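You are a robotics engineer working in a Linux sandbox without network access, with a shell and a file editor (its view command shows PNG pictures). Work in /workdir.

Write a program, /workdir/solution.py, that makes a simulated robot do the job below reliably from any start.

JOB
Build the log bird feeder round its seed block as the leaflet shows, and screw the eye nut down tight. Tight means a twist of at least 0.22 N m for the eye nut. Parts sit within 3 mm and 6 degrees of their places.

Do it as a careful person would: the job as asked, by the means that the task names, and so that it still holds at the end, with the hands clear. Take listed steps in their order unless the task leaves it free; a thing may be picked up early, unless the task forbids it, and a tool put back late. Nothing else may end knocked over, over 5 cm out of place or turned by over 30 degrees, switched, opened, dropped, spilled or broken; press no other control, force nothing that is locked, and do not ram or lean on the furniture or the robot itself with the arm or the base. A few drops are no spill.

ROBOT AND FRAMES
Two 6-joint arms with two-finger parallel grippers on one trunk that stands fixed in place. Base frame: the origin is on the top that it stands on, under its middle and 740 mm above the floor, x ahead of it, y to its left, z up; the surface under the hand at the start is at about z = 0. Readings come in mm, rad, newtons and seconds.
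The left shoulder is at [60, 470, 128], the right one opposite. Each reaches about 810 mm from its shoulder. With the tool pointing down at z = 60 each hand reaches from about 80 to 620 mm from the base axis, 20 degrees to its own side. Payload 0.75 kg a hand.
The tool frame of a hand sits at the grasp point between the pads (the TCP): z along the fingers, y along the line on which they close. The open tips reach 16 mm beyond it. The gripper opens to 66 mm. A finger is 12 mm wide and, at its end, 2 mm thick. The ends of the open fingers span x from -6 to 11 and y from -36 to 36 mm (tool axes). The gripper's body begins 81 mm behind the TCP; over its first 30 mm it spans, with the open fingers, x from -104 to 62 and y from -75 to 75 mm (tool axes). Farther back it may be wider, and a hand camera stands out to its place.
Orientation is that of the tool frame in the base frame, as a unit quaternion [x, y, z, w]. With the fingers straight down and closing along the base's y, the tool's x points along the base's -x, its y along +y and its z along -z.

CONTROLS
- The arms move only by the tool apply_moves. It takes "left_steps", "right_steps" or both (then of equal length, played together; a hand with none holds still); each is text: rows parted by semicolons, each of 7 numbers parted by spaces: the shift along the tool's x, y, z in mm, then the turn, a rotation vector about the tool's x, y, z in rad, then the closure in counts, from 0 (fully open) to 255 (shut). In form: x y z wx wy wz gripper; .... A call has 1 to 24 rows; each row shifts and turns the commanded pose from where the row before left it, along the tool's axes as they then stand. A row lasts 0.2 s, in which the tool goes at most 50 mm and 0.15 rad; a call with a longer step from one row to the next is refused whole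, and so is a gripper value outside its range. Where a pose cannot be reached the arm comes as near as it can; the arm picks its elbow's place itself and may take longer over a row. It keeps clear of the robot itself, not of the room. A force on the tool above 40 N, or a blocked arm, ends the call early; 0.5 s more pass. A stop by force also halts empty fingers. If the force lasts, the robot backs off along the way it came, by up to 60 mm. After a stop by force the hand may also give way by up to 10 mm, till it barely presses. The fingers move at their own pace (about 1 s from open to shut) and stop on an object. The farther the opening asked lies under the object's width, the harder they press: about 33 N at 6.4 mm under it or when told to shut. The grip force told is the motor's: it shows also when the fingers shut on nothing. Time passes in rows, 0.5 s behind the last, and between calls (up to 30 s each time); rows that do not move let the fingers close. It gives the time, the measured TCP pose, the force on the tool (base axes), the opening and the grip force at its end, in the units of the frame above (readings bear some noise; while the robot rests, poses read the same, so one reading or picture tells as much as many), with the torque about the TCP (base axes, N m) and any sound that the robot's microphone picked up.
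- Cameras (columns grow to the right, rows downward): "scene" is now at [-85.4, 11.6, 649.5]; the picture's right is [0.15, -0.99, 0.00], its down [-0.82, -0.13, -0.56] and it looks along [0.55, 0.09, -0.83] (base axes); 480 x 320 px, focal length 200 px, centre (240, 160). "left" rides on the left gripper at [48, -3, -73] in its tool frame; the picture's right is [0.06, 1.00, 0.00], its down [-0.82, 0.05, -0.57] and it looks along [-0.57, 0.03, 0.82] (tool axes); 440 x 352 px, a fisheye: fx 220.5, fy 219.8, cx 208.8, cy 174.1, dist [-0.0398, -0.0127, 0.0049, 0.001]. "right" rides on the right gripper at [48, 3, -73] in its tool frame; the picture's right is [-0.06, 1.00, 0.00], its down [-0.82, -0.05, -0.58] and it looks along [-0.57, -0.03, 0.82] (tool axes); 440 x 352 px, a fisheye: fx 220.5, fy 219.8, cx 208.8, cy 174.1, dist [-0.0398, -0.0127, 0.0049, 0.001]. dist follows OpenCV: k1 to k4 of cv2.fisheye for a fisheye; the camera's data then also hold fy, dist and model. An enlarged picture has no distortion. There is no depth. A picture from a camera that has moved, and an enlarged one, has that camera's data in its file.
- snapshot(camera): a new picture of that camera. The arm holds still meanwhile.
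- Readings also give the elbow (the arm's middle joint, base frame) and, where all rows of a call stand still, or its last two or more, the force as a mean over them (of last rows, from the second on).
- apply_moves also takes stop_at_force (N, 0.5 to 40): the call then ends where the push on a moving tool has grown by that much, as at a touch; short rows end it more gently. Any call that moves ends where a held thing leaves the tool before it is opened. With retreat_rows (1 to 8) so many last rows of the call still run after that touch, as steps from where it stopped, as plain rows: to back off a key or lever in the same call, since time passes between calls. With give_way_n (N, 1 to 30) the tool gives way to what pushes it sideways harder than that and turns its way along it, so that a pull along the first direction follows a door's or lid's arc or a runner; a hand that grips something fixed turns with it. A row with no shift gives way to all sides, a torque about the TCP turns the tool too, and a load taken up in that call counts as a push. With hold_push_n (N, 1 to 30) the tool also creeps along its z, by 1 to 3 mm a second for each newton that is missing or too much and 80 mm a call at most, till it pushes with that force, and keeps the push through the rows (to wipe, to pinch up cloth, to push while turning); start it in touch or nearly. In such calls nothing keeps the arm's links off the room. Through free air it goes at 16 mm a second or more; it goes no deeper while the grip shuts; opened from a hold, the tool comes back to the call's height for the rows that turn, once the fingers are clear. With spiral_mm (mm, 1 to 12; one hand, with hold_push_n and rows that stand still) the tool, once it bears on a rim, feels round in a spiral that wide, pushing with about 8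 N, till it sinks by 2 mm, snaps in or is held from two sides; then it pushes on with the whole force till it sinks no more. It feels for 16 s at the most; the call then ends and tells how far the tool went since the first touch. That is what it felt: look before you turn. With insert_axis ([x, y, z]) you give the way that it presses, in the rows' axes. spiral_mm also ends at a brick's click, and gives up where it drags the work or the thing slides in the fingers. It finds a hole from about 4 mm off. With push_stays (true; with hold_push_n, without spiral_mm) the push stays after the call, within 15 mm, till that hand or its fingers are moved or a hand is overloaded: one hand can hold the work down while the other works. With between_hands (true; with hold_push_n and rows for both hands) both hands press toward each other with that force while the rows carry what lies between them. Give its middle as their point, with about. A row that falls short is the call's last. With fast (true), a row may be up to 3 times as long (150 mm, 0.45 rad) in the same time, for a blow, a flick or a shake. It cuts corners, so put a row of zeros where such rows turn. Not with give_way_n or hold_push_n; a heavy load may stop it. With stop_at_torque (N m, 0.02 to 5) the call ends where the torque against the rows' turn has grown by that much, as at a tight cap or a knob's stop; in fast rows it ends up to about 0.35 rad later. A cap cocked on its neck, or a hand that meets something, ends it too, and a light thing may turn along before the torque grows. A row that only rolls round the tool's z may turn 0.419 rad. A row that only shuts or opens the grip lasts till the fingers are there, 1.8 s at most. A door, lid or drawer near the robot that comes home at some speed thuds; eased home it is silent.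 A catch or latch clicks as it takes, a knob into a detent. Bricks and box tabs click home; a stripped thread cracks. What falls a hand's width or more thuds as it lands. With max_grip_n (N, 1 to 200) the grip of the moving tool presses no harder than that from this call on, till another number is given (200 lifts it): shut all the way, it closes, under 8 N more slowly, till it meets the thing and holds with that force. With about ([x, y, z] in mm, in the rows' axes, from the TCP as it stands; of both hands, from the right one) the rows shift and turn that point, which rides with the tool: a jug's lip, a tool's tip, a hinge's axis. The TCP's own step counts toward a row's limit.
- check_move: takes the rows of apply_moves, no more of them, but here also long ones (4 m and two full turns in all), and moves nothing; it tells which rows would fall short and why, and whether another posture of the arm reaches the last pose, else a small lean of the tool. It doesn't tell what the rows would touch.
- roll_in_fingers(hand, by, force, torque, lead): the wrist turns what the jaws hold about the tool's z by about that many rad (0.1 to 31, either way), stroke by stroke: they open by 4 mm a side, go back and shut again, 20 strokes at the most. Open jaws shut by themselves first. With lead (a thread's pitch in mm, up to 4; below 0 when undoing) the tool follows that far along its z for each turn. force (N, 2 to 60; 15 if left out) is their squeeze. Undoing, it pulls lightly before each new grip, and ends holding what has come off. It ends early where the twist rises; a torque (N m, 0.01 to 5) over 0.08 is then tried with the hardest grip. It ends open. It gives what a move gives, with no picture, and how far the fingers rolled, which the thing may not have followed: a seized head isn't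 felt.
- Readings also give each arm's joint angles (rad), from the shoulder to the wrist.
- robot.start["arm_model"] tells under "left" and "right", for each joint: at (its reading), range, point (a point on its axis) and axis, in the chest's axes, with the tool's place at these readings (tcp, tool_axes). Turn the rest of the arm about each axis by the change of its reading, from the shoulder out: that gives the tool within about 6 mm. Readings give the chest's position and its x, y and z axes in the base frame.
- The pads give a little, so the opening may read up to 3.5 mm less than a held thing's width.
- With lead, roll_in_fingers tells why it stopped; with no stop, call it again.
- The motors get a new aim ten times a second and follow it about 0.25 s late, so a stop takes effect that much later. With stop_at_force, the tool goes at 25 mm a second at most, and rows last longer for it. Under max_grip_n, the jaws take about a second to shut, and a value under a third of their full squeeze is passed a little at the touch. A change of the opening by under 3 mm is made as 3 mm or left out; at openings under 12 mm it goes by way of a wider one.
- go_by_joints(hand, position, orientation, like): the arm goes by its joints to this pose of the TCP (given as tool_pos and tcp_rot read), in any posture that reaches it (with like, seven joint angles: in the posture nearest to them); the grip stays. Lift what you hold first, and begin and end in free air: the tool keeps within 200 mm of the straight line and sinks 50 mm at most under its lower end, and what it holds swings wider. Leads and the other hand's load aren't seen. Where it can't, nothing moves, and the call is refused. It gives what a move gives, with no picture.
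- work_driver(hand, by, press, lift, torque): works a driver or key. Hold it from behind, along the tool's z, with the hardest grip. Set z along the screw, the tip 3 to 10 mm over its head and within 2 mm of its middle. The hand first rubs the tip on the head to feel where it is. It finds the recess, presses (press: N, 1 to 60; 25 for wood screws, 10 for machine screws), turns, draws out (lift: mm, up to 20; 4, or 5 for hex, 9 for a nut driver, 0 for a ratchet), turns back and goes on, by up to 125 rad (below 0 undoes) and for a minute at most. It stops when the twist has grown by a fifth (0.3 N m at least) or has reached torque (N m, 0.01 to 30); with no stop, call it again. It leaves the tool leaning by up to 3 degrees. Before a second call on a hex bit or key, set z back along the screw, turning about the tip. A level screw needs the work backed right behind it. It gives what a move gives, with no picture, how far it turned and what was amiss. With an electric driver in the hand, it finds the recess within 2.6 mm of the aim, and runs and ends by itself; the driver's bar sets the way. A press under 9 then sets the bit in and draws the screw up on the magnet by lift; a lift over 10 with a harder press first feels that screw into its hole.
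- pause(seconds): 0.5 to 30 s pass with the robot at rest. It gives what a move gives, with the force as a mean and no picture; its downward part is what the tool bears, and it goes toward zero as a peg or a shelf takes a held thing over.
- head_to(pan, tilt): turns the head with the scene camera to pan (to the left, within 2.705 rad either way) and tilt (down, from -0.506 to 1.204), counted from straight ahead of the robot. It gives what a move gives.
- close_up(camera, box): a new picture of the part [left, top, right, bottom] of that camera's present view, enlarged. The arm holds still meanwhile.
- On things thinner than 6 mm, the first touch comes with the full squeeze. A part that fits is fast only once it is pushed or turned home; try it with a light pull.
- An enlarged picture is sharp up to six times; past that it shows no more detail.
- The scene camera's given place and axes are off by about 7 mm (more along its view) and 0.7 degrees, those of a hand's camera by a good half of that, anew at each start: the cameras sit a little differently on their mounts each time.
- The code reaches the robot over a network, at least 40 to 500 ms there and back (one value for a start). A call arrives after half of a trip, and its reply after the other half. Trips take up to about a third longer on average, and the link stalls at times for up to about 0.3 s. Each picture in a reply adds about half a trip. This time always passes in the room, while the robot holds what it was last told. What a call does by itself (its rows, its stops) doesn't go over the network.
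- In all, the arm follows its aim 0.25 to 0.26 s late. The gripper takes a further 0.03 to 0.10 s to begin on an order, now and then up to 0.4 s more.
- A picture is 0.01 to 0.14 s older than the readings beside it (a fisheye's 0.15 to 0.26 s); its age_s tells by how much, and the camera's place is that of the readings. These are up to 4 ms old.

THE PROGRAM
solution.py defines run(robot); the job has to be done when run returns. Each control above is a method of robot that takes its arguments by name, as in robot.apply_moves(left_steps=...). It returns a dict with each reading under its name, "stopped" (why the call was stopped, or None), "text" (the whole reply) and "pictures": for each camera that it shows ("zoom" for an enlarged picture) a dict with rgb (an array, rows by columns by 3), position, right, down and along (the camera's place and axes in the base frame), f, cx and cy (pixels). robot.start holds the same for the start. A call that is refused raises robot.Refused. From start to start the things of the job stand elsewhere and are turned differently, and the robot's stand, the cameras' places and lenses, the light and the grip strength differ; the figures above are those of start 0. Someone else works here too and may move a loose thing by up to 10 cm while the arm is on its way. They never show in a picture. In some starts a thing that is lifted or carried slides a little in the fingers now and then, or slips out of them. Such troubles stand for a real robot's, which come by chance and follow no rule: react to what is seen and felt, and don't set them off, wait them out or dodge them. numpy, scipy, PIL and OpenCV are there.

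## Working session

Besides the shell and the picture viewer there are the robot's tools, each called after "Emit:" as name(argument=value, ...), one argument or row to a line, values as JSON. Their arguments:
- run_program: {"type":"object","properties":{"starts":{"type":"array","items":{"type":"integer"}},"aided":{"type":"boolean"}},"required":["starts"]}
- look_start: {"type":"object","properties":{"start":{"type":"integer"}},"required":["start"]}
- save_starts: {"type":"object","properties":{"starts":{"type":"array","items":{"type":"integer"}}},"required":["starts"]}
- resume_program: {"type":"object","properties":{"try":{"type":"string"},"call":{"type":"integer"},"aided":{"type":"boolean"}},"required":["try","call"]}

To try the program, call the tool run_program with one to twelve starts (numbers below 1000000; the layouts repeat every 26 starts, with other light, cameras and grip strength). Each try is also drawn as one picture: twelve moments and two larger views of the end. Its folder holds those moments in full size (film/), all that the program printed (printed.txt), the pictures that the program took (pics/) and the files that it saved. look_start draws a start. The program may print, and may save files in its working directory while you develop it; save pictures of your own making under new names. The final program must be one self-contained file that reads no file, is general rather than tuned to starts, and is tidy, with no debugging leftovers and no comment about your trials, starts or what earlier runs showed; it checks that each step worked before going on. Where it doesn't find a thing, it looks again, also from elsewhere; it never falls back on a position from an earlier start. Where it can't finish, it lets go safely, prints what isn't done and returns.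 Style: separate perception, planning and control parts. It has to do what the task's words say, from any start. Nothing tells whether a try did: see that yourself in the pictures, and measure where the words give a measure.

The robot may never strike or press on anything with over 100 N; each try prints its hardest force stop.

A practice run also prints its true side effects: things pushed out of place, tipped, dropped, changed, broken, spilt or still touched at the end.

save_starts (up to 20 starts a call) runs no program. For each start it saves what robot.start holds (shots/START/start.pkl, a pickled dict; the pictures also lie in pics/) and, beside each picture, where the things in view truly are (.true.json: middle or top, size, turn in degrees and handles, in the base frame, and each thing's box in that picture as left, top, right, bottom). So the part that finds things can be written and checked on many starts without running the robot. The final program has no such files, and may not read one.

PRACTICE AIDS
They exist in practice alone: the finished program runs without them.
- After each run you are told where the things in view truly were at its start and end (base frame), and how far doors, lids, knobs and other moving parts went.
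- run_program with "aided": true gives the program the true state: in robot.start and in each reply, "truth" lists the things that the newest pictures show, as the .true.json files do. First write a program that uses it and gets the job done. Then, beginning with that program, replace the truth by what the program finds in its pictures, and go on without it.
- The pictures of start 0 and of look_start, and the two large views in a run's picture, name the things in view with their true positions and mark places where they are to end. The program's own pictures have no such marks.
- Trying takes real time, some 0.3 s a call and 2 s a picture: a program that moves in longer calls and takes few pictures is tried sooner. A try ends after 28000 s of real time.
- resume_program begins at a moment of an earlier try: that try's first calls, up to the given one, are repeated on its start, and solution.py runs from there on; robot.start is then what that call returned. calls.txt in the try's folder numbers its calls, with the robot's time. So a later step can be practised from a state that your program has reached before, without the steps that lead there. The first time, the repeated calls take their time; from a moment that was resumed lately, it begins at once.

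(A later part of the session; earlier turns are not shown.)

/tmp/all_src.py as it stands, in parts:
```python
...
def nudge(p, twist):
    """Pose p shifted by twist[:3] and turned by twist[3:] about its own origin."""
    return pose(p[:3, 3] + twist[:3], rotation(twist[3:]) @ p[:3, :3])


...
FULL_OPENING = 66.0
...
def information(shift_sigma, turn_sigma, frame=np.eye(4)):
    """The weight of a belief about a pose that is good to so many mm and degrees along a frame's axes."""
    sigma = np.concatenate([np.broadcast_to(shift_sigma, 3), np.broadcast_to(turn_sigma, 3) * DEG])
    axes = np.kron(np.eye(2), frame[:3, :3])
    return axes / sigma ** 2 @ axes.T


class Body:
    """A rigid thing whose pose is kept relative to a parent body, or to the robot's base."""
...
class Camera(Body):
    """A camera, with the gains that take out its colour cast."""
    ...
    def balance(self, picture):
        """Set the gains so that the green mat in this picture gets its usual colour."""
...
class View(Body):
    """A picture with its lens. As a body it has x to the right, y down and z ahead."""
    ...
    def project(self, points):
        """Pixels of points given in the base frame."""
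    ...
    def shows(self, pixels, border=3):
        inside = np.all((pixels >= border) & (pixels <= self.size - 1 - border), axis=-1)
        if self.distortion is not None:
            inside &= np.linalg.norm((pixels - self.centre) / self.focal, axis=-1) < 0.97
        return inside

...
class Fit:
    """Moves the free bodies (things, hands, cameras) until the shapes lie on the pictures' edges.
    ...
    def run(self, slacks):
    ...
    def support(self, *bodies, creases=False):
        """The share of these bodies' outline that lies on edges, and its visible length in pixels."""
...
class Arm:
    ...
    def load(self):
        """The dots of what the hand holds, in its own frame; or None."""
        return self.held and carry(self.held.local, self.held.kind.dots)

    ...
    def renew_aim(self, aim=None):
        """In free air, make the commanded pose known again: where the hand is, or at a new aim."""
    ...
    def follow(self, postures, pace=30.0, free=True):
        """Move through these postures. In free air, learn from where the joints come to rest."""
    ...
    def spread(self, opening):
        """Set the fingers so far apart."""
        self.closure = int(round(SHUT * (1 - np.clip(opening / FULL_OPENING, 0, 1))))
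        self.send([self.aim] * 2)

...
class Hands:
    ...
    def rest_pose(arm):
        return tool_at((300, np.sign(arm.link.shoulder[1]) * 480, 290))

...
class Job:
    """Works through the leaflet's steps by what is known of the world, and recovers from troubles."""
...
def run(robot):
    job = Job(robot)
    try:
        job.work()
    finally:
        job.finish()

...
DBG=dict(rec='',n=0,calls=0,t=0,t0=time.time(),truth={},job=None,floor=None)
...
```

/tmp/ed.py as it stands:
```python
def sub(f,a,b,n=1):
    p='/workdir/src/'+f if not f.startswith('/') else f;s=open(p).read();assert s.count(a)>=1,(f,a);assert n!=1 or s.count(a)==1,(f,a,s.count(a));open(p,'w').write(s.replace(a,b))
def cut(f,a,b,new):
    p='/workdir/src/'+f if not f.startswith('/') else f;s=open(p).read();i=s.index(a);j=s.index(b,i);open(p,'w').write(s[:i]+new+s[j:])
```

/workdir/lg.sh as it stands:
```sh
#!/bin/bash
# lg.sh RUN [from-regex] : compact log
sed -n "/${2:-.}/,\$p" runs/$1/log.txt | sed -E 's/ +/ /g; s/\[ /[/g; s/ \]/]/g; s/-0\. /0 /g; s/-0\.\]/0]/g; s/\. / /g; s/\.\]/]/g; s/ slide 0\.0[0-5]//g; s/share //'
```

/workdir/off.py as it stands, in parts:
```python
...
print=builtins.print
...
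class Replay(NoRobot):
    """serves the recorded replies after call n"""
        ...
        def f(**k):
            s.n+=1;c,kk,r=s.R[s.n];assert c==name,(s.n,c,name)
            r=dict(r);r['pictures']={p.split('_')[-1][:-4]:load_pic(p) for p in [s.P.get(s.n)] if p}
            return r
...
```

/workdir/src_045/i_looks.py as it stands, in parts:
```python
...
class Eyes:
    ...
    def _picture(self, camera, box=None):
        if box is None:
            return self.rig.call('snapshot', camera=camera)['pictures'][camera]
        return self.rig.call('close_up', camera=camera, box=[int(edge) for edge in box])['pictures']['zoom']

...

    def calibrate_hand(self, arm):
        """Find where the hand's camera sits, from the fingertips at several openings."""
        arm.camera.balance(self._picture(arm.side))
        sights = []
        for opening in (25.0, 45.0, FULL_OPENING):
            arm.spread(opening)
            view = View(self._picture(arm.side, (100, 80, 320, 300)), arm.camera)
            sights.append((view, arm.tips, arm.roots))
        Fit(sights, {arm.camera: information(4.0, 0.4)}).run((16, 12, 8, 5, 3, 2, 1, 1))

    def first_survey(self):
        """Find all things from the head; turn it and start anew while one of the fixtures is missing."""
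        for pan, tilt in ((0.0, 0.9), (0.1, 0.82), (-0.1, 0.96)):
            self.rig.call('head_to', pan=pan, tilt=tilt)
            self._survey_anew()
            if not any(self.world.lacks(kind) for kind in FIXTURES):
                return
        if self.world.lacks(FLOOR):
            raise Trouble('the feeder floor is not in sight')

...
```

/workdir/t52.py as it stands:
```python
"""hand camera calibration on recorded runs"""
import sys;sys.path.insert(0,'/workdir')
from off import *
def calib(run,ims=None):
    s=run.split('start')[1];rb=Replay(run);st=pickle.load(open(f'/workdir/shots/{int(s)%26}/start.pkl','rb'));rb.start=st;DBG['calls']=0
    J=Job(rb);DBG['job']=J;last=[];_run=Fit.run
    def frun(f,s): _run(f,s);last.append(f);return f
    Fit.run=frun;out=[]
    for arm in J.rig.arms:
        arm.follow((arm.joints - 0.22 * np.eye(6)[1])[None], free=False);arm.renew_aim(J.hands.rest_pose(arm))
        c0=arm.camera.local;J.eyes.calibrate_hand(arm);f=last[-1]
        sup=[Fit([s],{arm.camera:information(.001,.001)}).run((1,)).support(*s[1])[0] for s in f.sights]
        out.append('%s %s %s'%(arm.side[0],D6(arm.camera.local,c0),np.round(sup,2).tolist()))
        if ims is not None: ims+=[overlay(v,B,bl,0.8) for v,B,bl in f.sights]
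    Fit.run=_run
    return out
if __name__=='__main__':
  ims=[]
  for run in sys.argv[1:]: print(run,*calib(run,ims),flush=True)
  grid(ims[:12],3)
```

View /workdir/m.png

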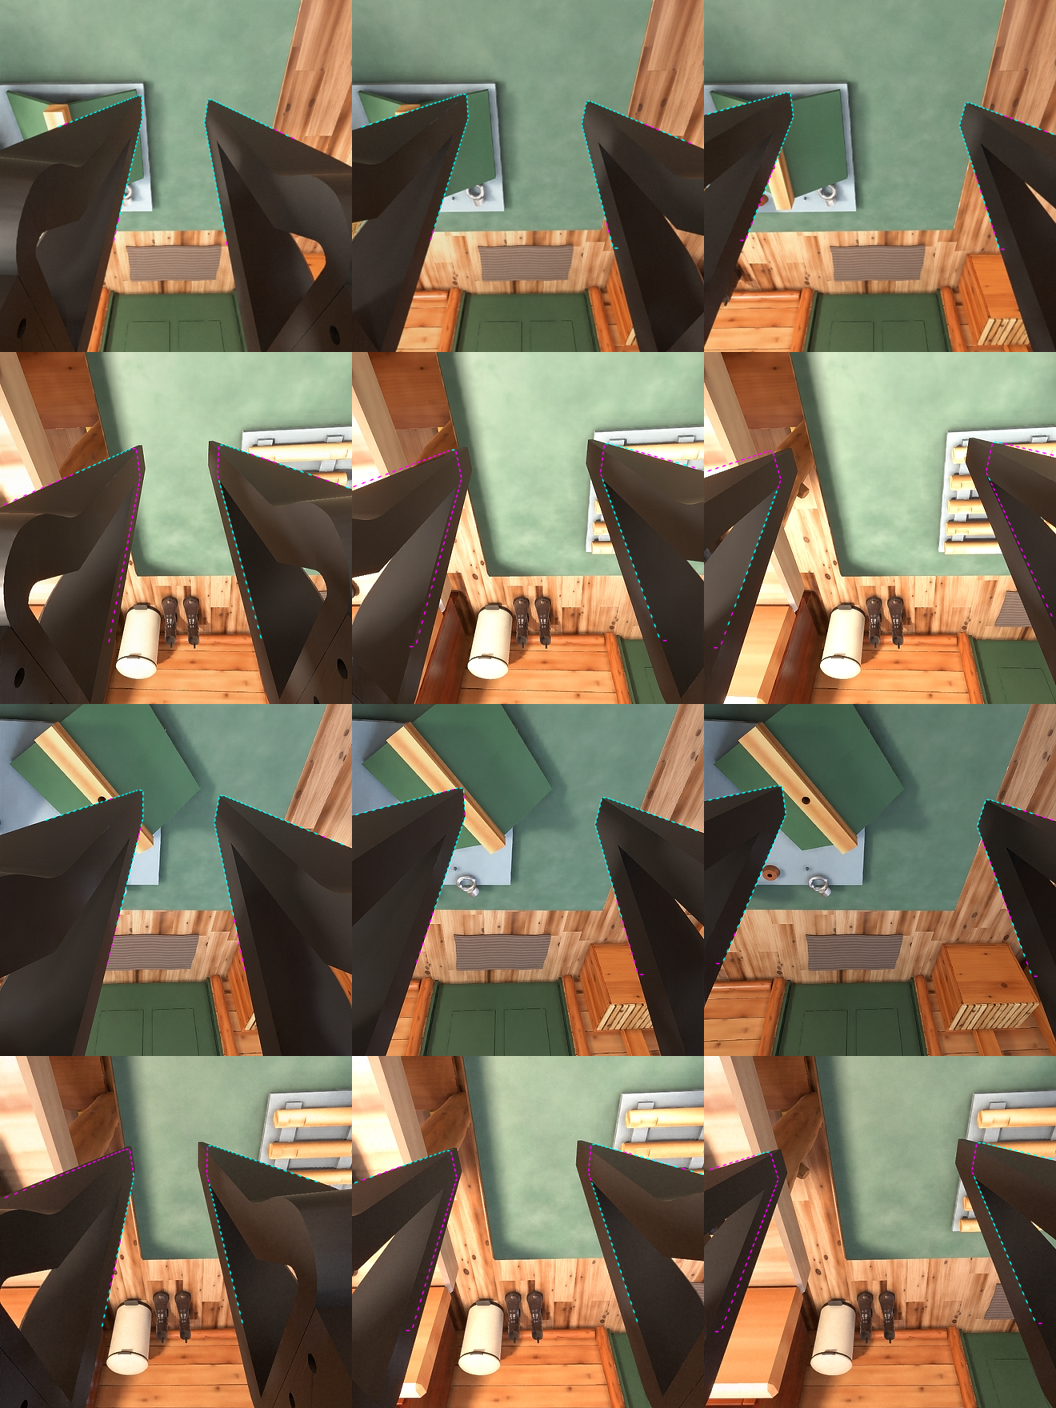

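```bash
cd /workdir && sed -n 1,150p src/c_vision.py; grep -n "def fingertip_shape" -A22 src/b_shapes.py
```

```text
# ======================================================================================
# Perception: pictures, and fitting shapes to them
# ======================================================================================

# Each material's colour as log(red / green), log(blue / green), log(green): mean and spread.
COLOURS = {
    WOOD: ((0.26, -0.42, 5.10), (0.10, 0.13, 0.35)), BOARD: ((0.30, -0.32, 4.75), (0.08, 0.08, 0.35)),
    RED: ((0.75, -0.17, 4.20), (0.16, 0.09, 0.50)), COPPER: ((0.54, -0.40, 4.35), (0.12, 0.12, 0.45)),
    SEED: ((0.17, -0.45, 4.85), (0.08, 0.16, 0.45)), ROOFING: ((-0.32, -0.25, 4.70), (0.07, 0.06, 0.45)),
    STEEL: ((0.00, -0.03, 4.85), (0.08, 0.08, 0.50)), TRAY: ((-0.10, 0.04, 4.95), (0.06, 0.06, 0.50)),
    MAT: ((-0.19, -0.14, 4.85), (0.05, 0.05, 0.40)), PAPER: ((0.02, -0.03, 5.30), (0.06, 0.06, 0.25)),
    BLACK: ((0.05, -0.06, 3.80), (0.08, 0.08, 0.45))}
LOOK_ALIKES = {(WOOD, BOARD): 0.6, (WOOD, SEED): 0.7, (BOARD, COPPER): 0.3, (RED, COPPER): 0.3, (ROOFING, MAT): 0.3,
               (STEEL, PAPER): 0.8, (STEEL, TRAY): 0.3, (STEEL, BLACK): 0.5, (BOARD, SEED): 0.3}


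def colour_tables():
    """For each of 64 ** 3 colours: the chance of each material, and how well each would explain it.

    The last colour stands for glare, which any light material may show.
    """
    red, green, blue = np.log(np.mgrid[:64, :64, :64].reshape(3, -1) * 4 + 8.0).astype(np.float32)
    feature = np.column_stack([red - green, blue - green, green])
    chance = np.full((len(feature), ANY + 1), 0.3, np.float32)
    for material, (mean, spread) in COLOURS.items():
        chance[:, material] = (1 + np.sum(((feature - mean) / spread) ** 2, axis=1) / 6) ** -4.5 / np.prod(spread)
    chance /= chance.sum(axis=1, keepdims=True)
    alike = np.eye(ANY + 1, dtype=np.float32)
    for (a, b), value in LOOK_ALIKES.items():
        alike[a, b] = alike[b, a] = value
    alike[MAT, ROOFING] = 0.85
    alike[[STEEL, BLACK, WOOD], COPPER] = 0.3, 0.3, 0.5
    alike[ANY], alike[:, ANY] = 0.3, 0.7
    alike[[TRAY, MAT, BLACK, BOARD, WOOD, ANY], STEEL] = 0.6, 0.4, 0.7, 0.4, 0.3, 0.5
    likeness = chance @ alike
    likeness[-1, [WOOD, SEED, TRAY]] = 0.7, 0.5, 0.3
    return chance, likeness


CHANCE, LIKENESS = colour_tables()


def information(shift_sigma, turn_sigma, frame=np.eye(4)):
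    """The weight of a belief about a pose that is good to so many mm and degrees along a frame's axes."""
    sigma = np.concatenate([np.broadcast_to(shift_sigma, 3), np.broadcast_to(turn_sigma, 3) * DEG])
    axes = np.kron(np.eye(2), frame[:3, :3])
    return axes / sigma ** 2 @ axes.T


class Body:
    """A rigid thing whose pose is kept relative to a parent body, or to the robot's base."""

    def __init__(self, local, shape=None, parent=None):
        self.local, self.shape, self.parent = local, shape, parent
        self.stamp = None

    @property
    def pose(self):
        return self.local if self.parent is None else self.parent.pose @ self.local

    @pose.setter
    def pose(self, value):
        self.local = value if self.parent is None else inverse(self.parent.pose) @ value

    @property
    def position(self):
        return self.pose[:3, 3]

    def attach(self, parent):
        where = self.pose
        self.parent = parent
        self.pose = where

    def rides_on(self, other):
        return self is other or (self.parent is not None and self.parent.rides_on(other))


class Part(Body):
    """A thing on the table. It is sure while it has been seen well enough to act on."""

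    def __init__(self, kind, where):
        super().__init__(where, kind.shape)
        self.kind, self.sure, self.mix_ups = kind, kind in FIXTURES, kind.mix_ups

    @property
    def middle(self):
        return carry(self.pose, self.kind.centre)


def given_pose(picture):
    axes = axes_from(picture['along'], picture['right'])
    return pose(picture['position'], axes)


class Camera(Body):
    """A camera, with the gains that take out its colour cast."""

    def __init__(self, local, parent=None):
        super().__init__(local, parent=parent)
        self.gains = np.ones(3)

    def balance(self, picture):
        """Set the gains so that the green mat in this picture gets its usual colour."""
        view = View(picture, self)
        pixels = view.project(np.mgrid[250:700:15, -650:650:15, 0:1].reshape(3, -1).T)
        colours = view.sample(view.smooth, pixels[view.shows(pixels)][None])[0] + 6
        greenish = colours[colours[:, 1] > colours[:, ::2].max(axis=1)]
        if len(greenish) > 50:
            red, blue, green = COLOURS[MAT][0]
            self.gains = np.exp([red + green, green, blue + green]) / np.median(greenish, axis=0)


class View(Body):
    """A picture with its lens. As a body it has x to the right, y down and z ahead."""

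    def __init__(self, picture, camera):
        super().__init__(np.eye(4), parent=camera)
        self.rgb = picture['rgb'].astype(np.float32)
        self.size = np.array(self.rgb.shape[1::-1])
        self.focal = np.array([picture['f'], picture.get('fy', picture['f'])])
        self.centre = np.array([picture['cx'], picture['cy']]) - 0.5
        self.distortion = picture.get('dist')
        self.smooth = cv2.GaussianBlur(self.rgb, (0, 0), 0.7)
        balanced = np.clip((self.smooth + 6) * camera.gains - 6, 0, 255).astype(np.int32)
        self.colour = (balanced // 4) @ (4096, 64, 1)
        glare = (balanced[..., 1] > 222) & (balanced[..., 0] > balanced[..., 2] + 10)
        self.colour[glare | (self.smooth[..., :2].min(axis=2) > 250)] = -1

    def _radius(self, angle):
        return angle * np.polyval([*self.distortion[::-1], 1], angle ** 2)

    def project(self, points):
        """Pixels of points given in the base frame."""
        local = carry(inverse(self.pose), points)
        if self.distortion is None:
            return self.centre + self.focal * local[..., :2] / np.maximum(local[..., 2:], 1e-3)
        off = np.maximum(np.linalg.norm(local[..., :2], axis=-1, keepdims=True), 1e-9)
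        angle = np.minimum(np.arctan2(off, local[..., 2:]), 1.5)
        return self.centre + self.focal * local[..., :2] / off * self._radius(angle)

    def rays(self, pixels):
        """Unit directions, in the base frame, in which these pixels look."""
        flat = (np.asarray(pixels, float) - self.centre) / self.focal
        depth = np.ones_like(flat[..., :1])
        if self.distortion is not None:
            radius = np.maximum(np.linalg.norm(flat, axis=-1, keepdims=True), 1e-9)
            table = np.linspace(0, 1.5, 300)
            angle = np.interp(radius, self._radius(table), table)
            flat, depth = flat / radius * np.sin(angle), np.cos(angle)
        return unit(np.concatenate([flat, depth], axis=-1) @ self.pose[:3, :3].T)
139:def fingertip_shape(side):
140-    return Shape([Solid(np.vstack(finger_sections(side)[:2]), BLACK)], step=2.0, creases=False)
141-
142-
143-def finger_root_shape(side):
144-    sections = finger_sections(side)
145-    return Shape([Solid(np.vstack(pair), BLACK) for pair in zip(sections[1:], sections[2:])], step=6.0)
146-
147-
148-def palm_shape():
149-    boxes = [((-17, -76, -102), (23, 76, -77)), ((-35, -30, -142), (20, 30, -98)),
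150-             ((-108, -24, -142), (-34, 24, -95)), ((-35, -35, -215), (35, 35, -140)),
151-             ((20, -9, -97), (62, 9, -74))]
152-    return Shape([Solid(block(*b), BLACK) for b in boxes], step=8.0)
153-
154-
155-def limb_shape():
156-    """The upper arm or the forearm, along z from the joint that carries it."""
157-    return Shape([Solid(extrude(circle(42, 8), 2, -20, 320), BLACK)], step=12.0)
158-
159-
```

```bash
cd /workdir && python3 - <<'E'
import sys;sys.path.insert(0,'/tmp')
from ed import *
cut('i_looks.py','    def calibrate_hand(self, arm):','    def first_survey(self):','''    def calibrate_hand(self, arm):
        """Find where the hand's camera sits, from the fingertips at several openings.

        The first, rough fit is to pictures in which all that is dark has one shade, so that only the fingers' outline shows.
        """
        arm.camera.balance(self._picture(arm.side))
        rough, fine = [], []
        for opening in (25.0, 45.0, FULL_OPENING):
            arm.spread(opening)
            picture = self._picture(arm.side, (100, 80, 320, 300))
            dark = np.all(cv2.blur(picture['rgb'], (3, 3)) * arm.camera.gains < 85, axis=2, keepdims=True)
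            rough.append((View(dict(picture, rgb=np.where(dark, 45 / arm.camera.gains, picture['rgb'])), arm.camera), arm.tips, arm.roots))
            fine.append((View(picture, arm.camera), arm.tips, arm.roots))
        fit = Fit(rough, {arm.camera: information(4.0, 0.4)}).run((24, 16, 12, 8, 5, 3))
        fit.sights = fine
        fit.run((2, 1, 1))

''')
E
sed -i 's/grid(ims\[:12\],3)/grid(ims[2::3][:16],4)/' t52.py
QUIET=1 python3 t52.py 045_start124 045_start114 042_start101 042_start91 044_start108 045_start122 045_start118 045_start123 $(cd runs; ls -d 04[125]_* 043_* | grep -v -E "124|114|101|91|122|118|123|108|041")
```

```text
045_start124 l [ 3.4 -0.6 -3.7 -0.3  0.  -0.1] [0.89, 0.88, 0.76] r [ 2.1 -1.  -4.7 -0.  -0.1  0.1] [0.68, 0.54, 0.56]
045_start114 l [-3.7 -2.4  8.1 -0.   0.  -0.5] [0.8, 0.75, 0.73] r [ 1.4  3.1 -5.2 -0.   0.1  0. ] [0.69, 0.66, 0.65]
042_start101 l [-1.1  1.  -0.4  0.  -0.2 -0.1] [0.86, 0.89, 0.84] r [-3.3 -0.2  1.5  0.2 -0.1  0.1] [0.67, 0.57, 0.59]
042_start91 l [ 4.4  1.  -9.9 -0.1 -0.3 -0.1] [0.97, 0.93, 0.89] r [-7.5 -2.5  4.5 -0.1 -0.5  0.3] [0.56, 0.63, 0.63]
044_start108 l [-2.6  4.1  7.8 -0.  -0.1 -0.3] [0.81, 0.78, 0.88] r [-2.  -2.5  3.6 -0.   0.1  0. ] [0.62, 0.51, 0.49]
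045_start122 l [-2.8 -0.7  5.4 -0.   0.   0. ] [0.83, 0.77, 0.87] r [-5.3 -2.   5.1  0.  -0.2  0.1] [0.55, 0.49, 0.52]
045_start118 l [-2.5  1.6  5.   0.1  0.4  0. ] [0.87, 0.83, 0.76] r [-4.3  2.9  2.7  0.1  0.  -0.2] [0.67, 0.76, 0.69]
045_start123 l [-2.1  1.3 -1.1  0.2 -0.   0.4] [0.93, 0.89, 0.83] r [-8.4  2.1  1.1 -0.1 -0.3  0.3] [0.91, 0.85, 0.86]
042_start80 l [-3.6 -2.3 -0.8  0.1 -0.4 -0.2] [0.91, 0.85, 0.83] r [ 1.8 -1.5  0.3 -0.1  0.1  0.2] [0.86, 0.78, 0.76]
042_start85 l [ 1.7 -0.4 -0.3 -0.3 -0.1 -0.2] [0.83, 0.8, 0.83] r [ 1.9 -2.   3.2 -0.1 -0.   0.3] [0.83, 0.85, 0.89]
042_start86 l [ 5.2 -0.3 -4.7 -0.3 -0.2  0.1] [0.93, 0.79, 0.7] r [-1.3  3.2  3.3  0.2  0.3  0.1] [0.87, 0.78, 0.76]
042_start87 l [ 2.  -1.4  3.3  0.1  0.3 -0.3] [0.86, 0.8, 0.73] r [ 2.4 -0.2 -6.6  0.   0.2  0.1] [0.81, 0.81, 0.84]
042_start89 l [ 2.8 -0.2  7.5 -0.3 -0.1 -0.3] [0.83, 0.8, 0.79] r [ 0.4 -1.  -7.3 -0.1  0.1  0.3] [0.95, 0.9, 0.9]
042_start95 l [ 1.  -0.8  0.4  0.1 -0.3 -0.5] [0.9, 0.86, 0.88] r [-3.8 -0.7  1.5  0.5 -0.2 -0. ] [0.85, 0.83, 0.81]
043_start104 l [ 0.8 -0.7 -2.4 -0.4 -0.  -0. ] [0.97, 0.81, 0.88] r [ 1.   1.3 -1.3 -0.1  0.   0.2] [0.88, 0.69, 0.75]
043_start107 l [-0.8 -2.5  3.  -0.1 -0.2 -0.1] [0.87, 0.84, 0.83] r [-1.3 -0.7 -6.3 -0.  -0.2  0.3] [0.82, 0.75, 0.73]
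043_start110 l [ 0.2  1.3 -0.8 -0.1 -0.  -0.5] [0.93, 0.88, 0.83] r [0.4 1.8 8.4 0.4 0.4 0. ] [0.74, 0.69, 0.66]
043_start116 l [-1.2 -2.5  0.9  0.  -0.1 -0.3] [0.93, 0.91, 0.76] r [-6.2 -1.3  2.5  0.2 -0.1  0.6] [0.84, 0.75, 0.82]
043_start86 l [ 5.2 -0.3 -4.7 -0.3 -0.2  0.1] [0.93, 0.82, 0.74] r [-1.3  3.2  3.3  0.2  0.3  0.1] [0.91, 0.78, 0.76]
043_start87 l [ 2.  -1.4  3.3  0.1  0.3 -0.3] [0.87, 0.8, 0.75] r [ 2.4 -0.2 -6.6 -0.   0.2  0.1] [0.81, 0.81, 0.82]
045_start116 l [-1.2 -2.5  0.9  0.  -0.1 -0.3] [0.92, 0.9, 0.79] r [-6.2 -1.3  2.5  0.2 -0.2  0.6] [0.84, 0.68, 0.78]
045_start119 l [ 1.1  0.9  0.  -0.3 -0.3 -0.1] [0.78, 0.74, 0.76] r [ 0.5  0.9 -5.4 -0.2 -0.2  0.1] [0.9, 0.79, 0.8]
045_start120 l [ 3.8 -0.6  4.7  0.1  0.2 -0.3] [0.84, 0.84, 0.82] r [ 0.8 -0.2  0.6  0.2  0.1 -0.1] [0.79, 0.69, 0.67]
```

View /workdir/m.png

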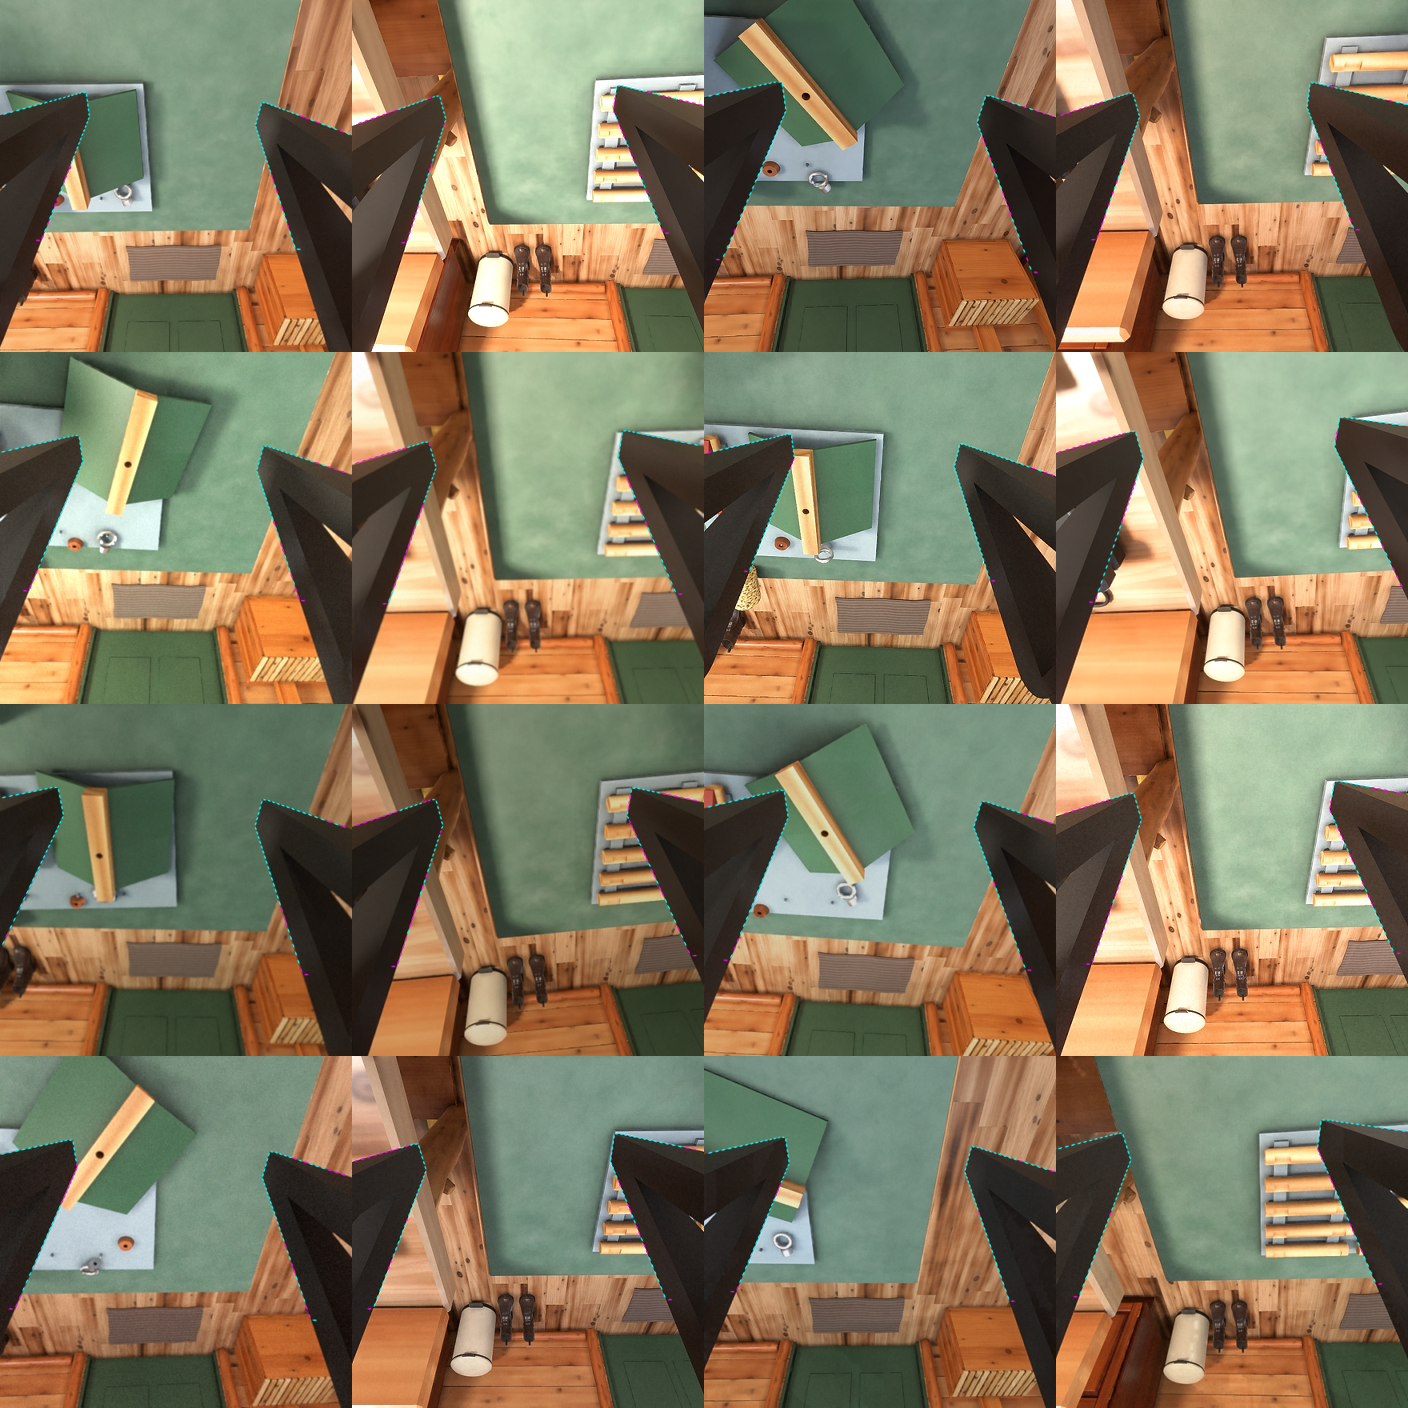

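```bash
cd /workdir && cat > t53.py <<'E'
import sys;sys.path.insert(0,'/workdir')
from off import *
rng=np.random.default_rng(1)
for run in sys.argv[1:]:
    s=run.split('start')[1];rb=Replay(run);st=pickle.load(open(f'/workdir/shots/{int(s)%26}/start.pkl','rb'));rb.start=st;DBG['calls']=0
    J=Job(rb);DBG['job']=J;out=[];last=[];_run=Fit.run
    def frun(f,s): _run(f,s);last.append(f.support(*[b for _,B,_ in f.sights for b in B])[0]);return f
    Fit.run=frun
    for arm in J.rig.arms:
        arm.follow((arm.joints - 0.22 * np.eye(6)[1])[None], free=False);arm.renew_aim(J.hands.rest_pose(arm))
        n=rb.n;J.eyes.calibrate_hand(arm);good=arm.camera.local;bad=[];r0=last[-2]
        for k in range(12):
            rb.n=n;e=rng.normal(size=6)*[5,5,6,.008,.008,.008];arm.camera.local=nudge(good,e);arm.camera.gains=np.ones(3);J.eyes.calibrate_hand(arm)
            if Body(arm.camera.local) and np.abs(View.project(View(rb.last if 0 else dict(rgb=np.zeros((4,4,3)),f=220,cx=0,cy=0),Camera(arm.camera.local)),np.array([[3,20,16],[3,-20,16.]]))-View.project(View(dict(rgb=np.zeros((4,4,3)),f=220,cx=0,cy=0),Camera(good)),np.array([[3,20,16],[3,-20,16.]]))).max()>1.0: bad.append((e[:3].round().tolist(),round(last[-2],2)))
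        out.append('%.2f %s'%(r0,bad))
    Fit.run=_run;print(run,*out,flush=True)
E
export OMP_NUM_THREADS=1 OPENBLAS_NUM_THREADS=1 QUIET=1; python3 t53.py 045_start124 045_start114 042_start101 042_start91 & python3 t53.py 044_start108 045_start122 045_start118 045_start123; wait
```

```text
044_start108 0.96 [] 0.85 []
045_start124 0.94 [] 0.89 []
045_start122 0.99 [] 0.84 []
045_start114 0.98 [] 0.94 []
045_start118 0.99 [] 0.97 []
042_start101 0.96 [] 0.81 []
045_start123 0.98 [] 0.97 []
042_start91 0.97 [] 0.72 [([2.0, 9.0, 4.0], np.float64(0.47))]
```

```bash
cd /workdir && ./lg.sh 045_start114 | grep -vE "^(rack|survey| misfit)" | cut -c1-200 | sed -n '14,62p'
```

```text
 L8 c55 l 0.83/5688 0.90/746 hand [-0.3 -0.1 -0.4 0 0 0] held [0 0.1 0 -0.1 0.1 -0.1] fl [0.1 0 0] Terr [0.7 -0.6 0.7] yaw -88 tilt 1/1
 L9 c57 l 0.76/3358 0.94/384 hand [-0.2 -0.3 1.1 -0.2 0 -0.1] held [0.4 -0.1 0.9 0.2 1.8 0.2] fl [-0.4 -0.4 0] Terr [0.3 -1 -0.6] yaw -88 tilt 2/1
 L10 c59 l 0.75/3338 0.91/352 hand [-0.3 0.6 -1.5 -0.2 0.1 -0.1] held [0.2 -0.1 0.3 0.1 0.8 0.1] fl [0.1 0.4 -0.2] Terr [0 -0.3 -0.8] yaw -88 tilt 1/2
 L11 c61 l 0.79/2665 0.94/352 hand [0.5 -0.5 1.3 -0.1 -0.2 0] held [0.5 -0.1 0.4 0.1 2.3 0.1] fl [0 0.3 0.1] Terr [-0.2 -0.8 -0.9] yaw -88 tilt 2/1
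 L12 c65 l 0.79/3098 0.81/331 hand [-0.1 0.5 -0.4 0.2 0 0] tgt [-0.1 1 0.7 -0.3 0.2 0.1] fl [0.3 -0.1 0.1] Terr [0.5 0 0.2] yaw -88 tilt 0/0 
 judged seed block True 0.81 [-1 -0.5 0.7 -0.2 -0.3 0] SEAT Terr [1 -1 -0.5] yaw -88 tilt 0/0
CP 65 stage 15 try 1 t 116 real 224
take log cost 5.2 left [382.8 -134.5 26.3 89.1 1.3 1.4] [383.6 -101.3 36.7 90 33.3 -178.3] w 22.0
 L13 c69 l 0.75/1950 0.87/373 hand [-1.3 -0.9 0.5 -0.1 0 0] tgt [0.1 -0.8 -0.2 1.5 -0.5 0.9] fl [0 0 0] Terr [0.5 -1.2 -0.2] yaw 0 tilt 1/0
 !! 77 apply_moves stopped in row 4 (left hand): the arm was blocked; the commanded pose is now the measured one | the left upper arm leant on something, up to 31 N / stops so far: 1
PRINT c77 Trouble: the left arm was stopped: stopped in row 4 (left hand): the arm was blocked; the commanded pose is now the measured one
CP 77 stage 15 try 2 t 142 real 251
explore log [382.9 -135.4 26.1] right [377.9 -165.8 112.8 -99.9 14.8 -179.8]
 L14 c91 r 0.81/7350 0.80/939 hand [0.4 -9.7 -1.7 -0.1 0.7 -0.1] tgt [-0.2 0.6 -0.2 0.1 -2.3 0.2] fl [-0.5 0.7 0] Terr [0.2 -0.9 -0.3] yaw 0 tilt 1/0 slide 0.10[0 9 0 0 0 0] BEST [0.1 10.3 -1.2 -5.6 -
 -> [(array([382.7, -134.8, 25.9, 90.3, -0.3, -1.3]), np.True_), (array([427.2, -135 , 25.9, 89.5, 0.8, -1.5]), np.True_), (array([470.9, -134.7, 26.2, 89.4, 0.6, -0.8]), np.True_)]
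take log cost 8.3 right [559.8 -286.8 26.2 90 0 -0.2] [559.8 -302.1 34.2 90 0 179.8] w 22.0
 L15 c95 r 0.81/1762 0.91/487 hand [3.4 6.7 -2.6 0.1 -0.2 0] tgt [-0.6 0.1 0.6 0.8 0.3 0] fl [0 0 0] Terr [0.7 -0.8 0.2] yaw 0 tilt 1/0
 L16 c97 r 0.80/1719 0.91/506 hand [-0.2 -0.2 -0.4 -0.1 0 0] tgt [0 0.1 0 0 0 0] fl [0 0 0] Terr [0.7 -0.7 0.2] yaw 0 tilt 1/0
 L17 c99 r 0.84/1801 0.94/485 hand [-0.2 -0.2 0.3 -0.1 0 0] tgt [0.2 -0.1 -0.6 0 -0.4 0] fl [0 0 0] Terr [0.8 -0.8 -0.3] yaw 0 tilt 1/0
 !! 112 apply_moves stopped in row 1 (right hand): the force on the tool passed its limit at 47 N (the readings are from after the stop); the commanded pose is now the measured one | stops so far: 2, 
PRINT c112 Trouble: the right arm was stopped: stopped in row 1 (right hand): the force on the tool passed its limit at 47 N (the readings are from after the stop); the commanded pose is now the measu
CP 112 stage 15 try 3 t 200 real 318
explore log [547.9 -288.7 26.3] right [540.4 -257.3 98.3 100.5 15.5 -178.2]
 L18 c126 r 0.71/4739 0.91/893 hand [2.2 2.6 -1.6 -0.1 -0.1 0.9] tgt [-0.7 -5.7 -0.3 -1.1 0.6 -0.3] fl [0 0 0] Terr [0.5 -5.5 -0.7] yaw 1 tilt 1/0 BEST [0 -0.3 -0.1 0.4 0.1 0.1] 0.90
 -> [(array([547.2, -294.3, 26 , 85.4, -0.7, -1.2]), np.True_), (array([471.6, -287 , 26.3, 90.2, 0 , -1.6]), np.True_), (array([510.4, -288.8, 26.2, 90 , 1.3, -1.6]), np.True_)]
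take log cost 8.8 right [515.2 -134.6 26.1 -90 0.1 0] [515.2 -133.5 34.7 -90 15.1 180] w 22.0
 L19 c130 r 0.81/2898 0.89/490 hand [0.4 -5.7 -2.5 -0.2 -0.3 0.2] tgt [-0.4 -11 1.1 4 2.3 -0.2] fl [-1.6 0.5 0.2] Terr [0.3 -10.5 0.7] yaw 0 tilt 5/0
 L20 c132 r 0.79/2793 0.86/479 hand [-0.6 -0.5 -0.5 0 0 0.1] tgt [-0.1 0.1 -0.1 -0.4 0.9 -0.2] fl [-0.2 0.1 0.2] Terr [-0.4 -10.9 0.7] yaw -0 tilt 5/0
 grip right 20.2 18.5
hand-over [345 0.9 221.1 64.3 -54.1 26.7] cost 8.0 w 22.0
 L21 c150 r 0.63/1617 0.09/420 hand [5.5 1.1 0.3 0.1 -0.7 -0.5] held [11 0 0.9 0.5 46.7 0.4] fl [-1.5 -0.5 -0.7] Terr [13.9 15.1 10.1] yaw 77 tilt 102/61 slide 0.24[1.9 7.7 5.5 46 -2 -13.5] BEST [2.1 
PRINT c150 Trouble: the log has shifted in the fingers
CP 150 stage 15 try 4 t 271 real 402
hand-over [433.3 -43.3 222.6 -75.7 -12.6 177.7] cost 8.7 w 22.0
 L22 c161 r 0.36/1033 0.17/284 hand [0 0 0 0 0 0] held [0 0 0 0 0 0] fl [0 0 0] Terr [7.6 6.5 31.1] yaw -4 tilt 166/124 
PRINT c161 Trouble: the right camera does not show things where they should be
CP 161 stage 15 try 5 t 290 real 424
hand-over [364.3 -117.7 140.3 -137.4 5.6 -102.9] cost 8.5 w 22.0
 L23 c173 r 0.68/1397 0.23/189 hand [-6.6 -2 -4.1 1 0 0.1] held [3.2 0.1 1 -0.7 3.1 -0.3] fl [-2 3.7 -0.3] Terr [-21.2 4.4 18.4] yaw 45 tilt 104/102 slide 0.14[-19.9 14.1 5.1 3.9 -7.3 35] BEST [0.3 0.
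 L24 c178 l 0.58/3144 0.17/698 hand [-1.3 0.7 0.8 -0.1 0 0.3] tgt [0.2 1.4 -0.9 0.6 -0.5 0.5] fl [0.1 0.6 0] Terr [-21.2 4.8 17.8] yaw 46 tilt 104/102 slide 0.21[36.3 1.9 -3.6 -4.5 8.5 -40.9] BEST [-0
PRINT c178 Trouble: the log is not where it was
CP 178 stage 15 try 6 t 319 real 462
put down [520.9 -436.7 10.9 161.9 0 0]
 L25 c194 r 0.17/370 0.10/160 hand [0 0 0 0 0 0] held [0 0 0 0 0 0] fl [0 0 0] Terr [-1.7 1.3 -22.6] yaw 0 tilt 3/26 
explore log [520.9 -436.7 10.9] right [528.4 -442 95.1 -20.5 1 179.3]
 L26 c202 r 0.70/3106 0.74/953 hand [7.7 -0.9 2 0 -0.1 -0.2] tgt [3.8 -8.3 0.1 0.9 -1.8 -0.5] fl [0 0 0] Terr [1.9 0.9 -1.4] yaw 0 tilt 2/32 BEST [0 0 0.1 0.3 -0.3 0] 0.74
 -> [(array([524.7, -445 , 11 , 161.4, 1.4, -1.5]), np.True_)]
take log cost 8.9 right [383.5 -287.3 26 -89.9 -0.2 0.2] [383.5 -302.5 34.1 90.1 0.2 179.8] w 22.0
 L27 c207 r 0.75/1905 0.97/452 hand [4.5 8.9 2 0.4 -0.2 0.4] tgt [-0.9 0.2 -0.7 1.5 -0.2 -0.3] fl [0 0 0] Terr [0.2 -0.9 -1.7] yaw 1 tilt 1/0
```

```bash
cd /workdir && ./lg.sh 045_start123 | grep -E "^(CP|PRINT|take|hand|put|check|make| judged| !!)" | cut -c1-170 | sed -n '1,75p'
```

```text
CP 0 stage 16 try 1 t 0 real 0
take seed block cost 1.9 left [596.8 144.3 50.3 -83.5 -0.2 0.4] [593.3 151 76.5 -63.8 -48.3 -179.6] w 54.0
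 judged seed block True 0.68 [1.1 -0.4 0.8 0.1 0.6 0] SEAT Terr [0 -1 -0.5] yaw 5 tilt 0/0
CP 78 stage 15 try 1 t 124 real 237
take log cost 4.6 right [425.2 -372.5 26.1 -89.4 -0.1 0.5] [424.7 -339.5 37.1 90.2 32.1 179.4] w 22.0
 judged log True 0.83 [0.5 -0.5 -0.1 0.4 -0.1 0.2] SEAT Terr [0 -0.6 0] yaw 0 tilt 0/0
CP 102 stage 14 try 1 t 170 real 293
take log cost 4.2 right [469.1 -371.8 26.1 -89.3 0.1 0.5] [466.8 -345.5 36.6 82.4 38.1 166.6] w 22.0
 judged log True 0.81 [-0.1 -0.6 -0.6 0 -0.1 0] SEAT Terr [1 -0.4 0] yaw 0 tilt 0/0
CP 122 stage 13 try 1 t 206 real 326
take log cost 3.2 right [513.2 -371.1 26.2 -89.3 0 1.1] [513.4 -402.6 32.7 91.6 -39 178.6] w 22.0
 judged log True 0.73 [-1 0.4 1.6 -1.7 -3.9 -1] SEAT Terr [0.5 -6 -3] yaw 1 tilt 0/10
CP 162 stage 12 try 1 t 263 real 389
take log cost 2.9 right [557.1 -370.6 26.2 -89.1 0 0.7] [556.2 -401.2 33.6 97.5 -31.4 167.4] w 22.0
 judged log True 0.76 [0.8 -1.1 -1.1 -0.5 -1.2 0] SEAT Terr [-1.4 -1.1 0] yaw 0 tilt 0/0
CP 181 stage 11 try 1 t 294 real 419
take log cost 3.8 right [511.4 -218.7 26.1 90.2 0.1 -0.9] [511.4 -250.2 34.7 -89.2 31.9 -178.9] w 22.0
 judged log False 0.79 [1.3 0.4 3.3 -3.7 1.6 0.3] SEAT Terr [-1 -1.6 -3] yaw -0 tilt 0/3
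CP 205 stage 10 try 1 t 339 real 464
check log
 judged log False 0.81 [0.8 -0.3 2.6 -2.1 1.6 -0.4] SEAT Terr [-1 -1.6 -3] yaw -0 tilt 0/3
 judged log True 0.84 [0.5 -0.1 2.1 -1.5 1.6 -0.7] SEAT Terr [-1 -1.6 -3] yaw -0 tilt 0/3
take log cost 2.7 right [467.2 -219.3 26.2 -89.5 0 0.7] [468.7 -249.9 33.7 84.8 -31.6 -169.1] w 22.0
 !! 222 apply_moves stopped in row 6 (right hand): the held thing left the tool; the commanded pose is now the measured one | 
PRINT c222 Trouble: a part has slipped from the right hand
CP 222 stage 10 try 2 t 376 real 491
take log cost 3.1 right [601.2 -369.9 26.1 -89.5 0 0.7] [599.5 -339.3 33.5 -96.1 -31.4 -167.4] w 22.0
 judged log True 0.80 [1.9 -1.3 0.5 -1.7 0.6 0.1] SEAT Terr [-1 -2.5 -3] yaw 1 tilt 0/4
CP 256 stage 9 try 1 t 430 real 551
take log cost 2.7 right [555.5 -218.2 26.2 -89.5 0.1 1] [555.6 -249.7 32.6 91.3 -39.1 178.7] w 22.0
 judged log False 0.62 [2.9 0.6 0.7 0.4 1.6 -0.3] SEAT Terr [0.4 -3 -6] yaw 1 tilt 0/2
CP 295 stage 8 try 1 t 488 real 648
check log
 judged log False 0.79 [1.1 0.6 3.7 1 1.2 -0.8] SEAT Terr [0.4 -3 -6] yaw 1 tilt 0/2
 judged log True 0.78 [1.1 0.8 2.4 1 1.9 -0.8] SEAT Terr [0.5 -3 -6] yaw 1 tilt 0/2
take log cost 2.2 right [599.4 -217.6 26.2 -88.9 0.4 0.2] [598.2 -245.7 35.7 93.8 -15.1 169.5] w 22.0
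 judged log False 0.86 [-0.5 1.1 -2.6 -1.2 -0.7 -0.2] SEAT Terr [0.6 0 0] yaw 1 tilt 0/3
CP 328 stage 7 try 1 t 550 real 725
check log
 judged log True 0.88 [-0.6 1.3 -1.7 -1.4 0.6 -0.5] SEAT Terr [0.6 0 0] yaw 1 tilt 0/3
take log cost 2.3 right [462.7 -219.9 25.8 -89 0.1 -0.6] [464.8 -249.6 34.2 86.1 -24.7 -168.3] w 22.0
 judged log True 0.81 [1.8 -0.1 0.7 -0.8 -0.1 0.4] SEAT Terr [0 -2.5 -3] yaw -1 tilt 0/3
CP 355 stage 6 try 1 t 601 real 802
take log cost 1.3 right [423.2 -220 26.1 -89.4 -0.1 1] [423.4 -248.4 32 91.1 -24.9 178.9] w 22.0
 judged log True 0.79 [0.8 0.1 -0.5 -2.7 0.8 -0.4] SEAT Terr [0.1 -1.4 -3] yaw -0 tilt 0/3
CP 383 stage 5 try 1 t 656 real 878
take gable cost 1.4 left [464.2 166.5 26.2 0.4 0.4 0.1] [443.5 166.3 52.5 0.2 -47.6 -179.8] w 12.0
 judged gable False 0.68 [-1.4 0.8 4.4 -0.9 2.8 -0.3] SEAT Terr [2.4 3.1 -5.5] yaw -1 tilt 0/3
CP 420 stage 4 try 1 t 727 real 998
check gable
 judged gable False 0.34 [-1 2.4 2.4 -0.2 -1.2 0.9] SEAT Terr [2.4 3.1 -5.5] yaw -1 tilt 0/3
 judged gable False 0.58 [-1.3 2.2 4.8 1.5 1.8 0.4] SEAT Terr [2.4 3.1 -5.5] yaw -1 tilt 0/3
 judged gable False 0.37 [-0.5 2.9 1.9 1 -1.6 1] SEAT Terr [2.4 3.1 -5.5] yaw -1 tilt 0/3
take gable cost 5.0 left [508.3 -19.2 120.7 -79.9 -1.7 -1.3] [507.1 -9.2 148 -78.1 -55.7 177.7] w 12.0
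 judged gable False 0.75 [-2 1.9 3.4 -1.8 2.4 -0.4] SEAT Terr [4.3 5.2 -3.5] yaw -1 tilt 0/2
CP 470 stage 4 try 2 t 822 real 1138
check gable
 judged gable False 0.47 [-4.2 4.9 3 -0.6 -0.5 1.1] SEAT Terr [4.4 5.1 -3.5] yaw -1 tilt 0/2
 judged gable False 0.64 [-2.7 5.5 4.8 1.9 0.8 0.5] SEAT Terr [4.4 5.1 -3.5] yaw -1 tilt 0/2
 judged gable False 0.71 [-4 4.7 2.3 -2.4 -0.3 1.4] SEAT Terr [4.4 5.1 -3.5] yaw -1 tilt 0/2
take gable cost 1.6 left [506.4 -22 118.2 -79 0.3 2.7] [503.5 -13.6 146.8 -82 -47.7 -176.1] w 12.0
 judged gable False 0.75 [-1.8 1.5 3.1 -1.1 0.5 -0.1] SEAT Terr [4.2 6.2 -2.5] yaw -2 tilt 0/2
CP 526 stage 4 try 3 t 922 real 1284
check gable
 judged gable False 0.67 [-3.4 4.7 3.5 0.7 0.9 1] SEAT Terr [4.4 6.1 -2.4] yaw -2 tilt 0/2
 judged gable False 0.64 [-3.6 5.6 3.9 2.1 0.9 1] SEAT Terr [4.4 6.1 -2.4] yaw -2 tilt 0/2
 judged gable False 0.65 [-4.5 4.9 1.4 -1.7 -0.7 1.6] SEAT Terr [4.4 6.1 -2.4] yaw -2 tilt 0/2
take gable cost 0.9 left [464.6 122.2 26.2 0.4 0.4 -0.1] [456.3 122.2 55.7 0.5 -41.6 179.9] w 12.0
 !! 550 apply_moves stopped in row 6 (left hand): the held thing left the tool; the commanded pose is now the measured one | 
PRINT c550 Trouble: a part has slipped from the left hand
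CP 550 stage 4 try 4 t 972 real 1337
take gable cost 13.0 left [495.4 140.8 29.6 173.1 -0.2 97.2] [501.2 161.2 40.1 173.1 -0.2 -172.8] w 60.0
hand-over [393.9 128.4 151.6 -72.2 -46.9 75.2] cost 6.6 w 12.0
 !! 616 apply_moves None | heard: thud
 judged gable False 0.21 [-3.3 -2 -0.5 -1.5 0.8 1.3] SEAT Terr [-87.4 -10.4 -3] yaw -1 tilt 0/2
```

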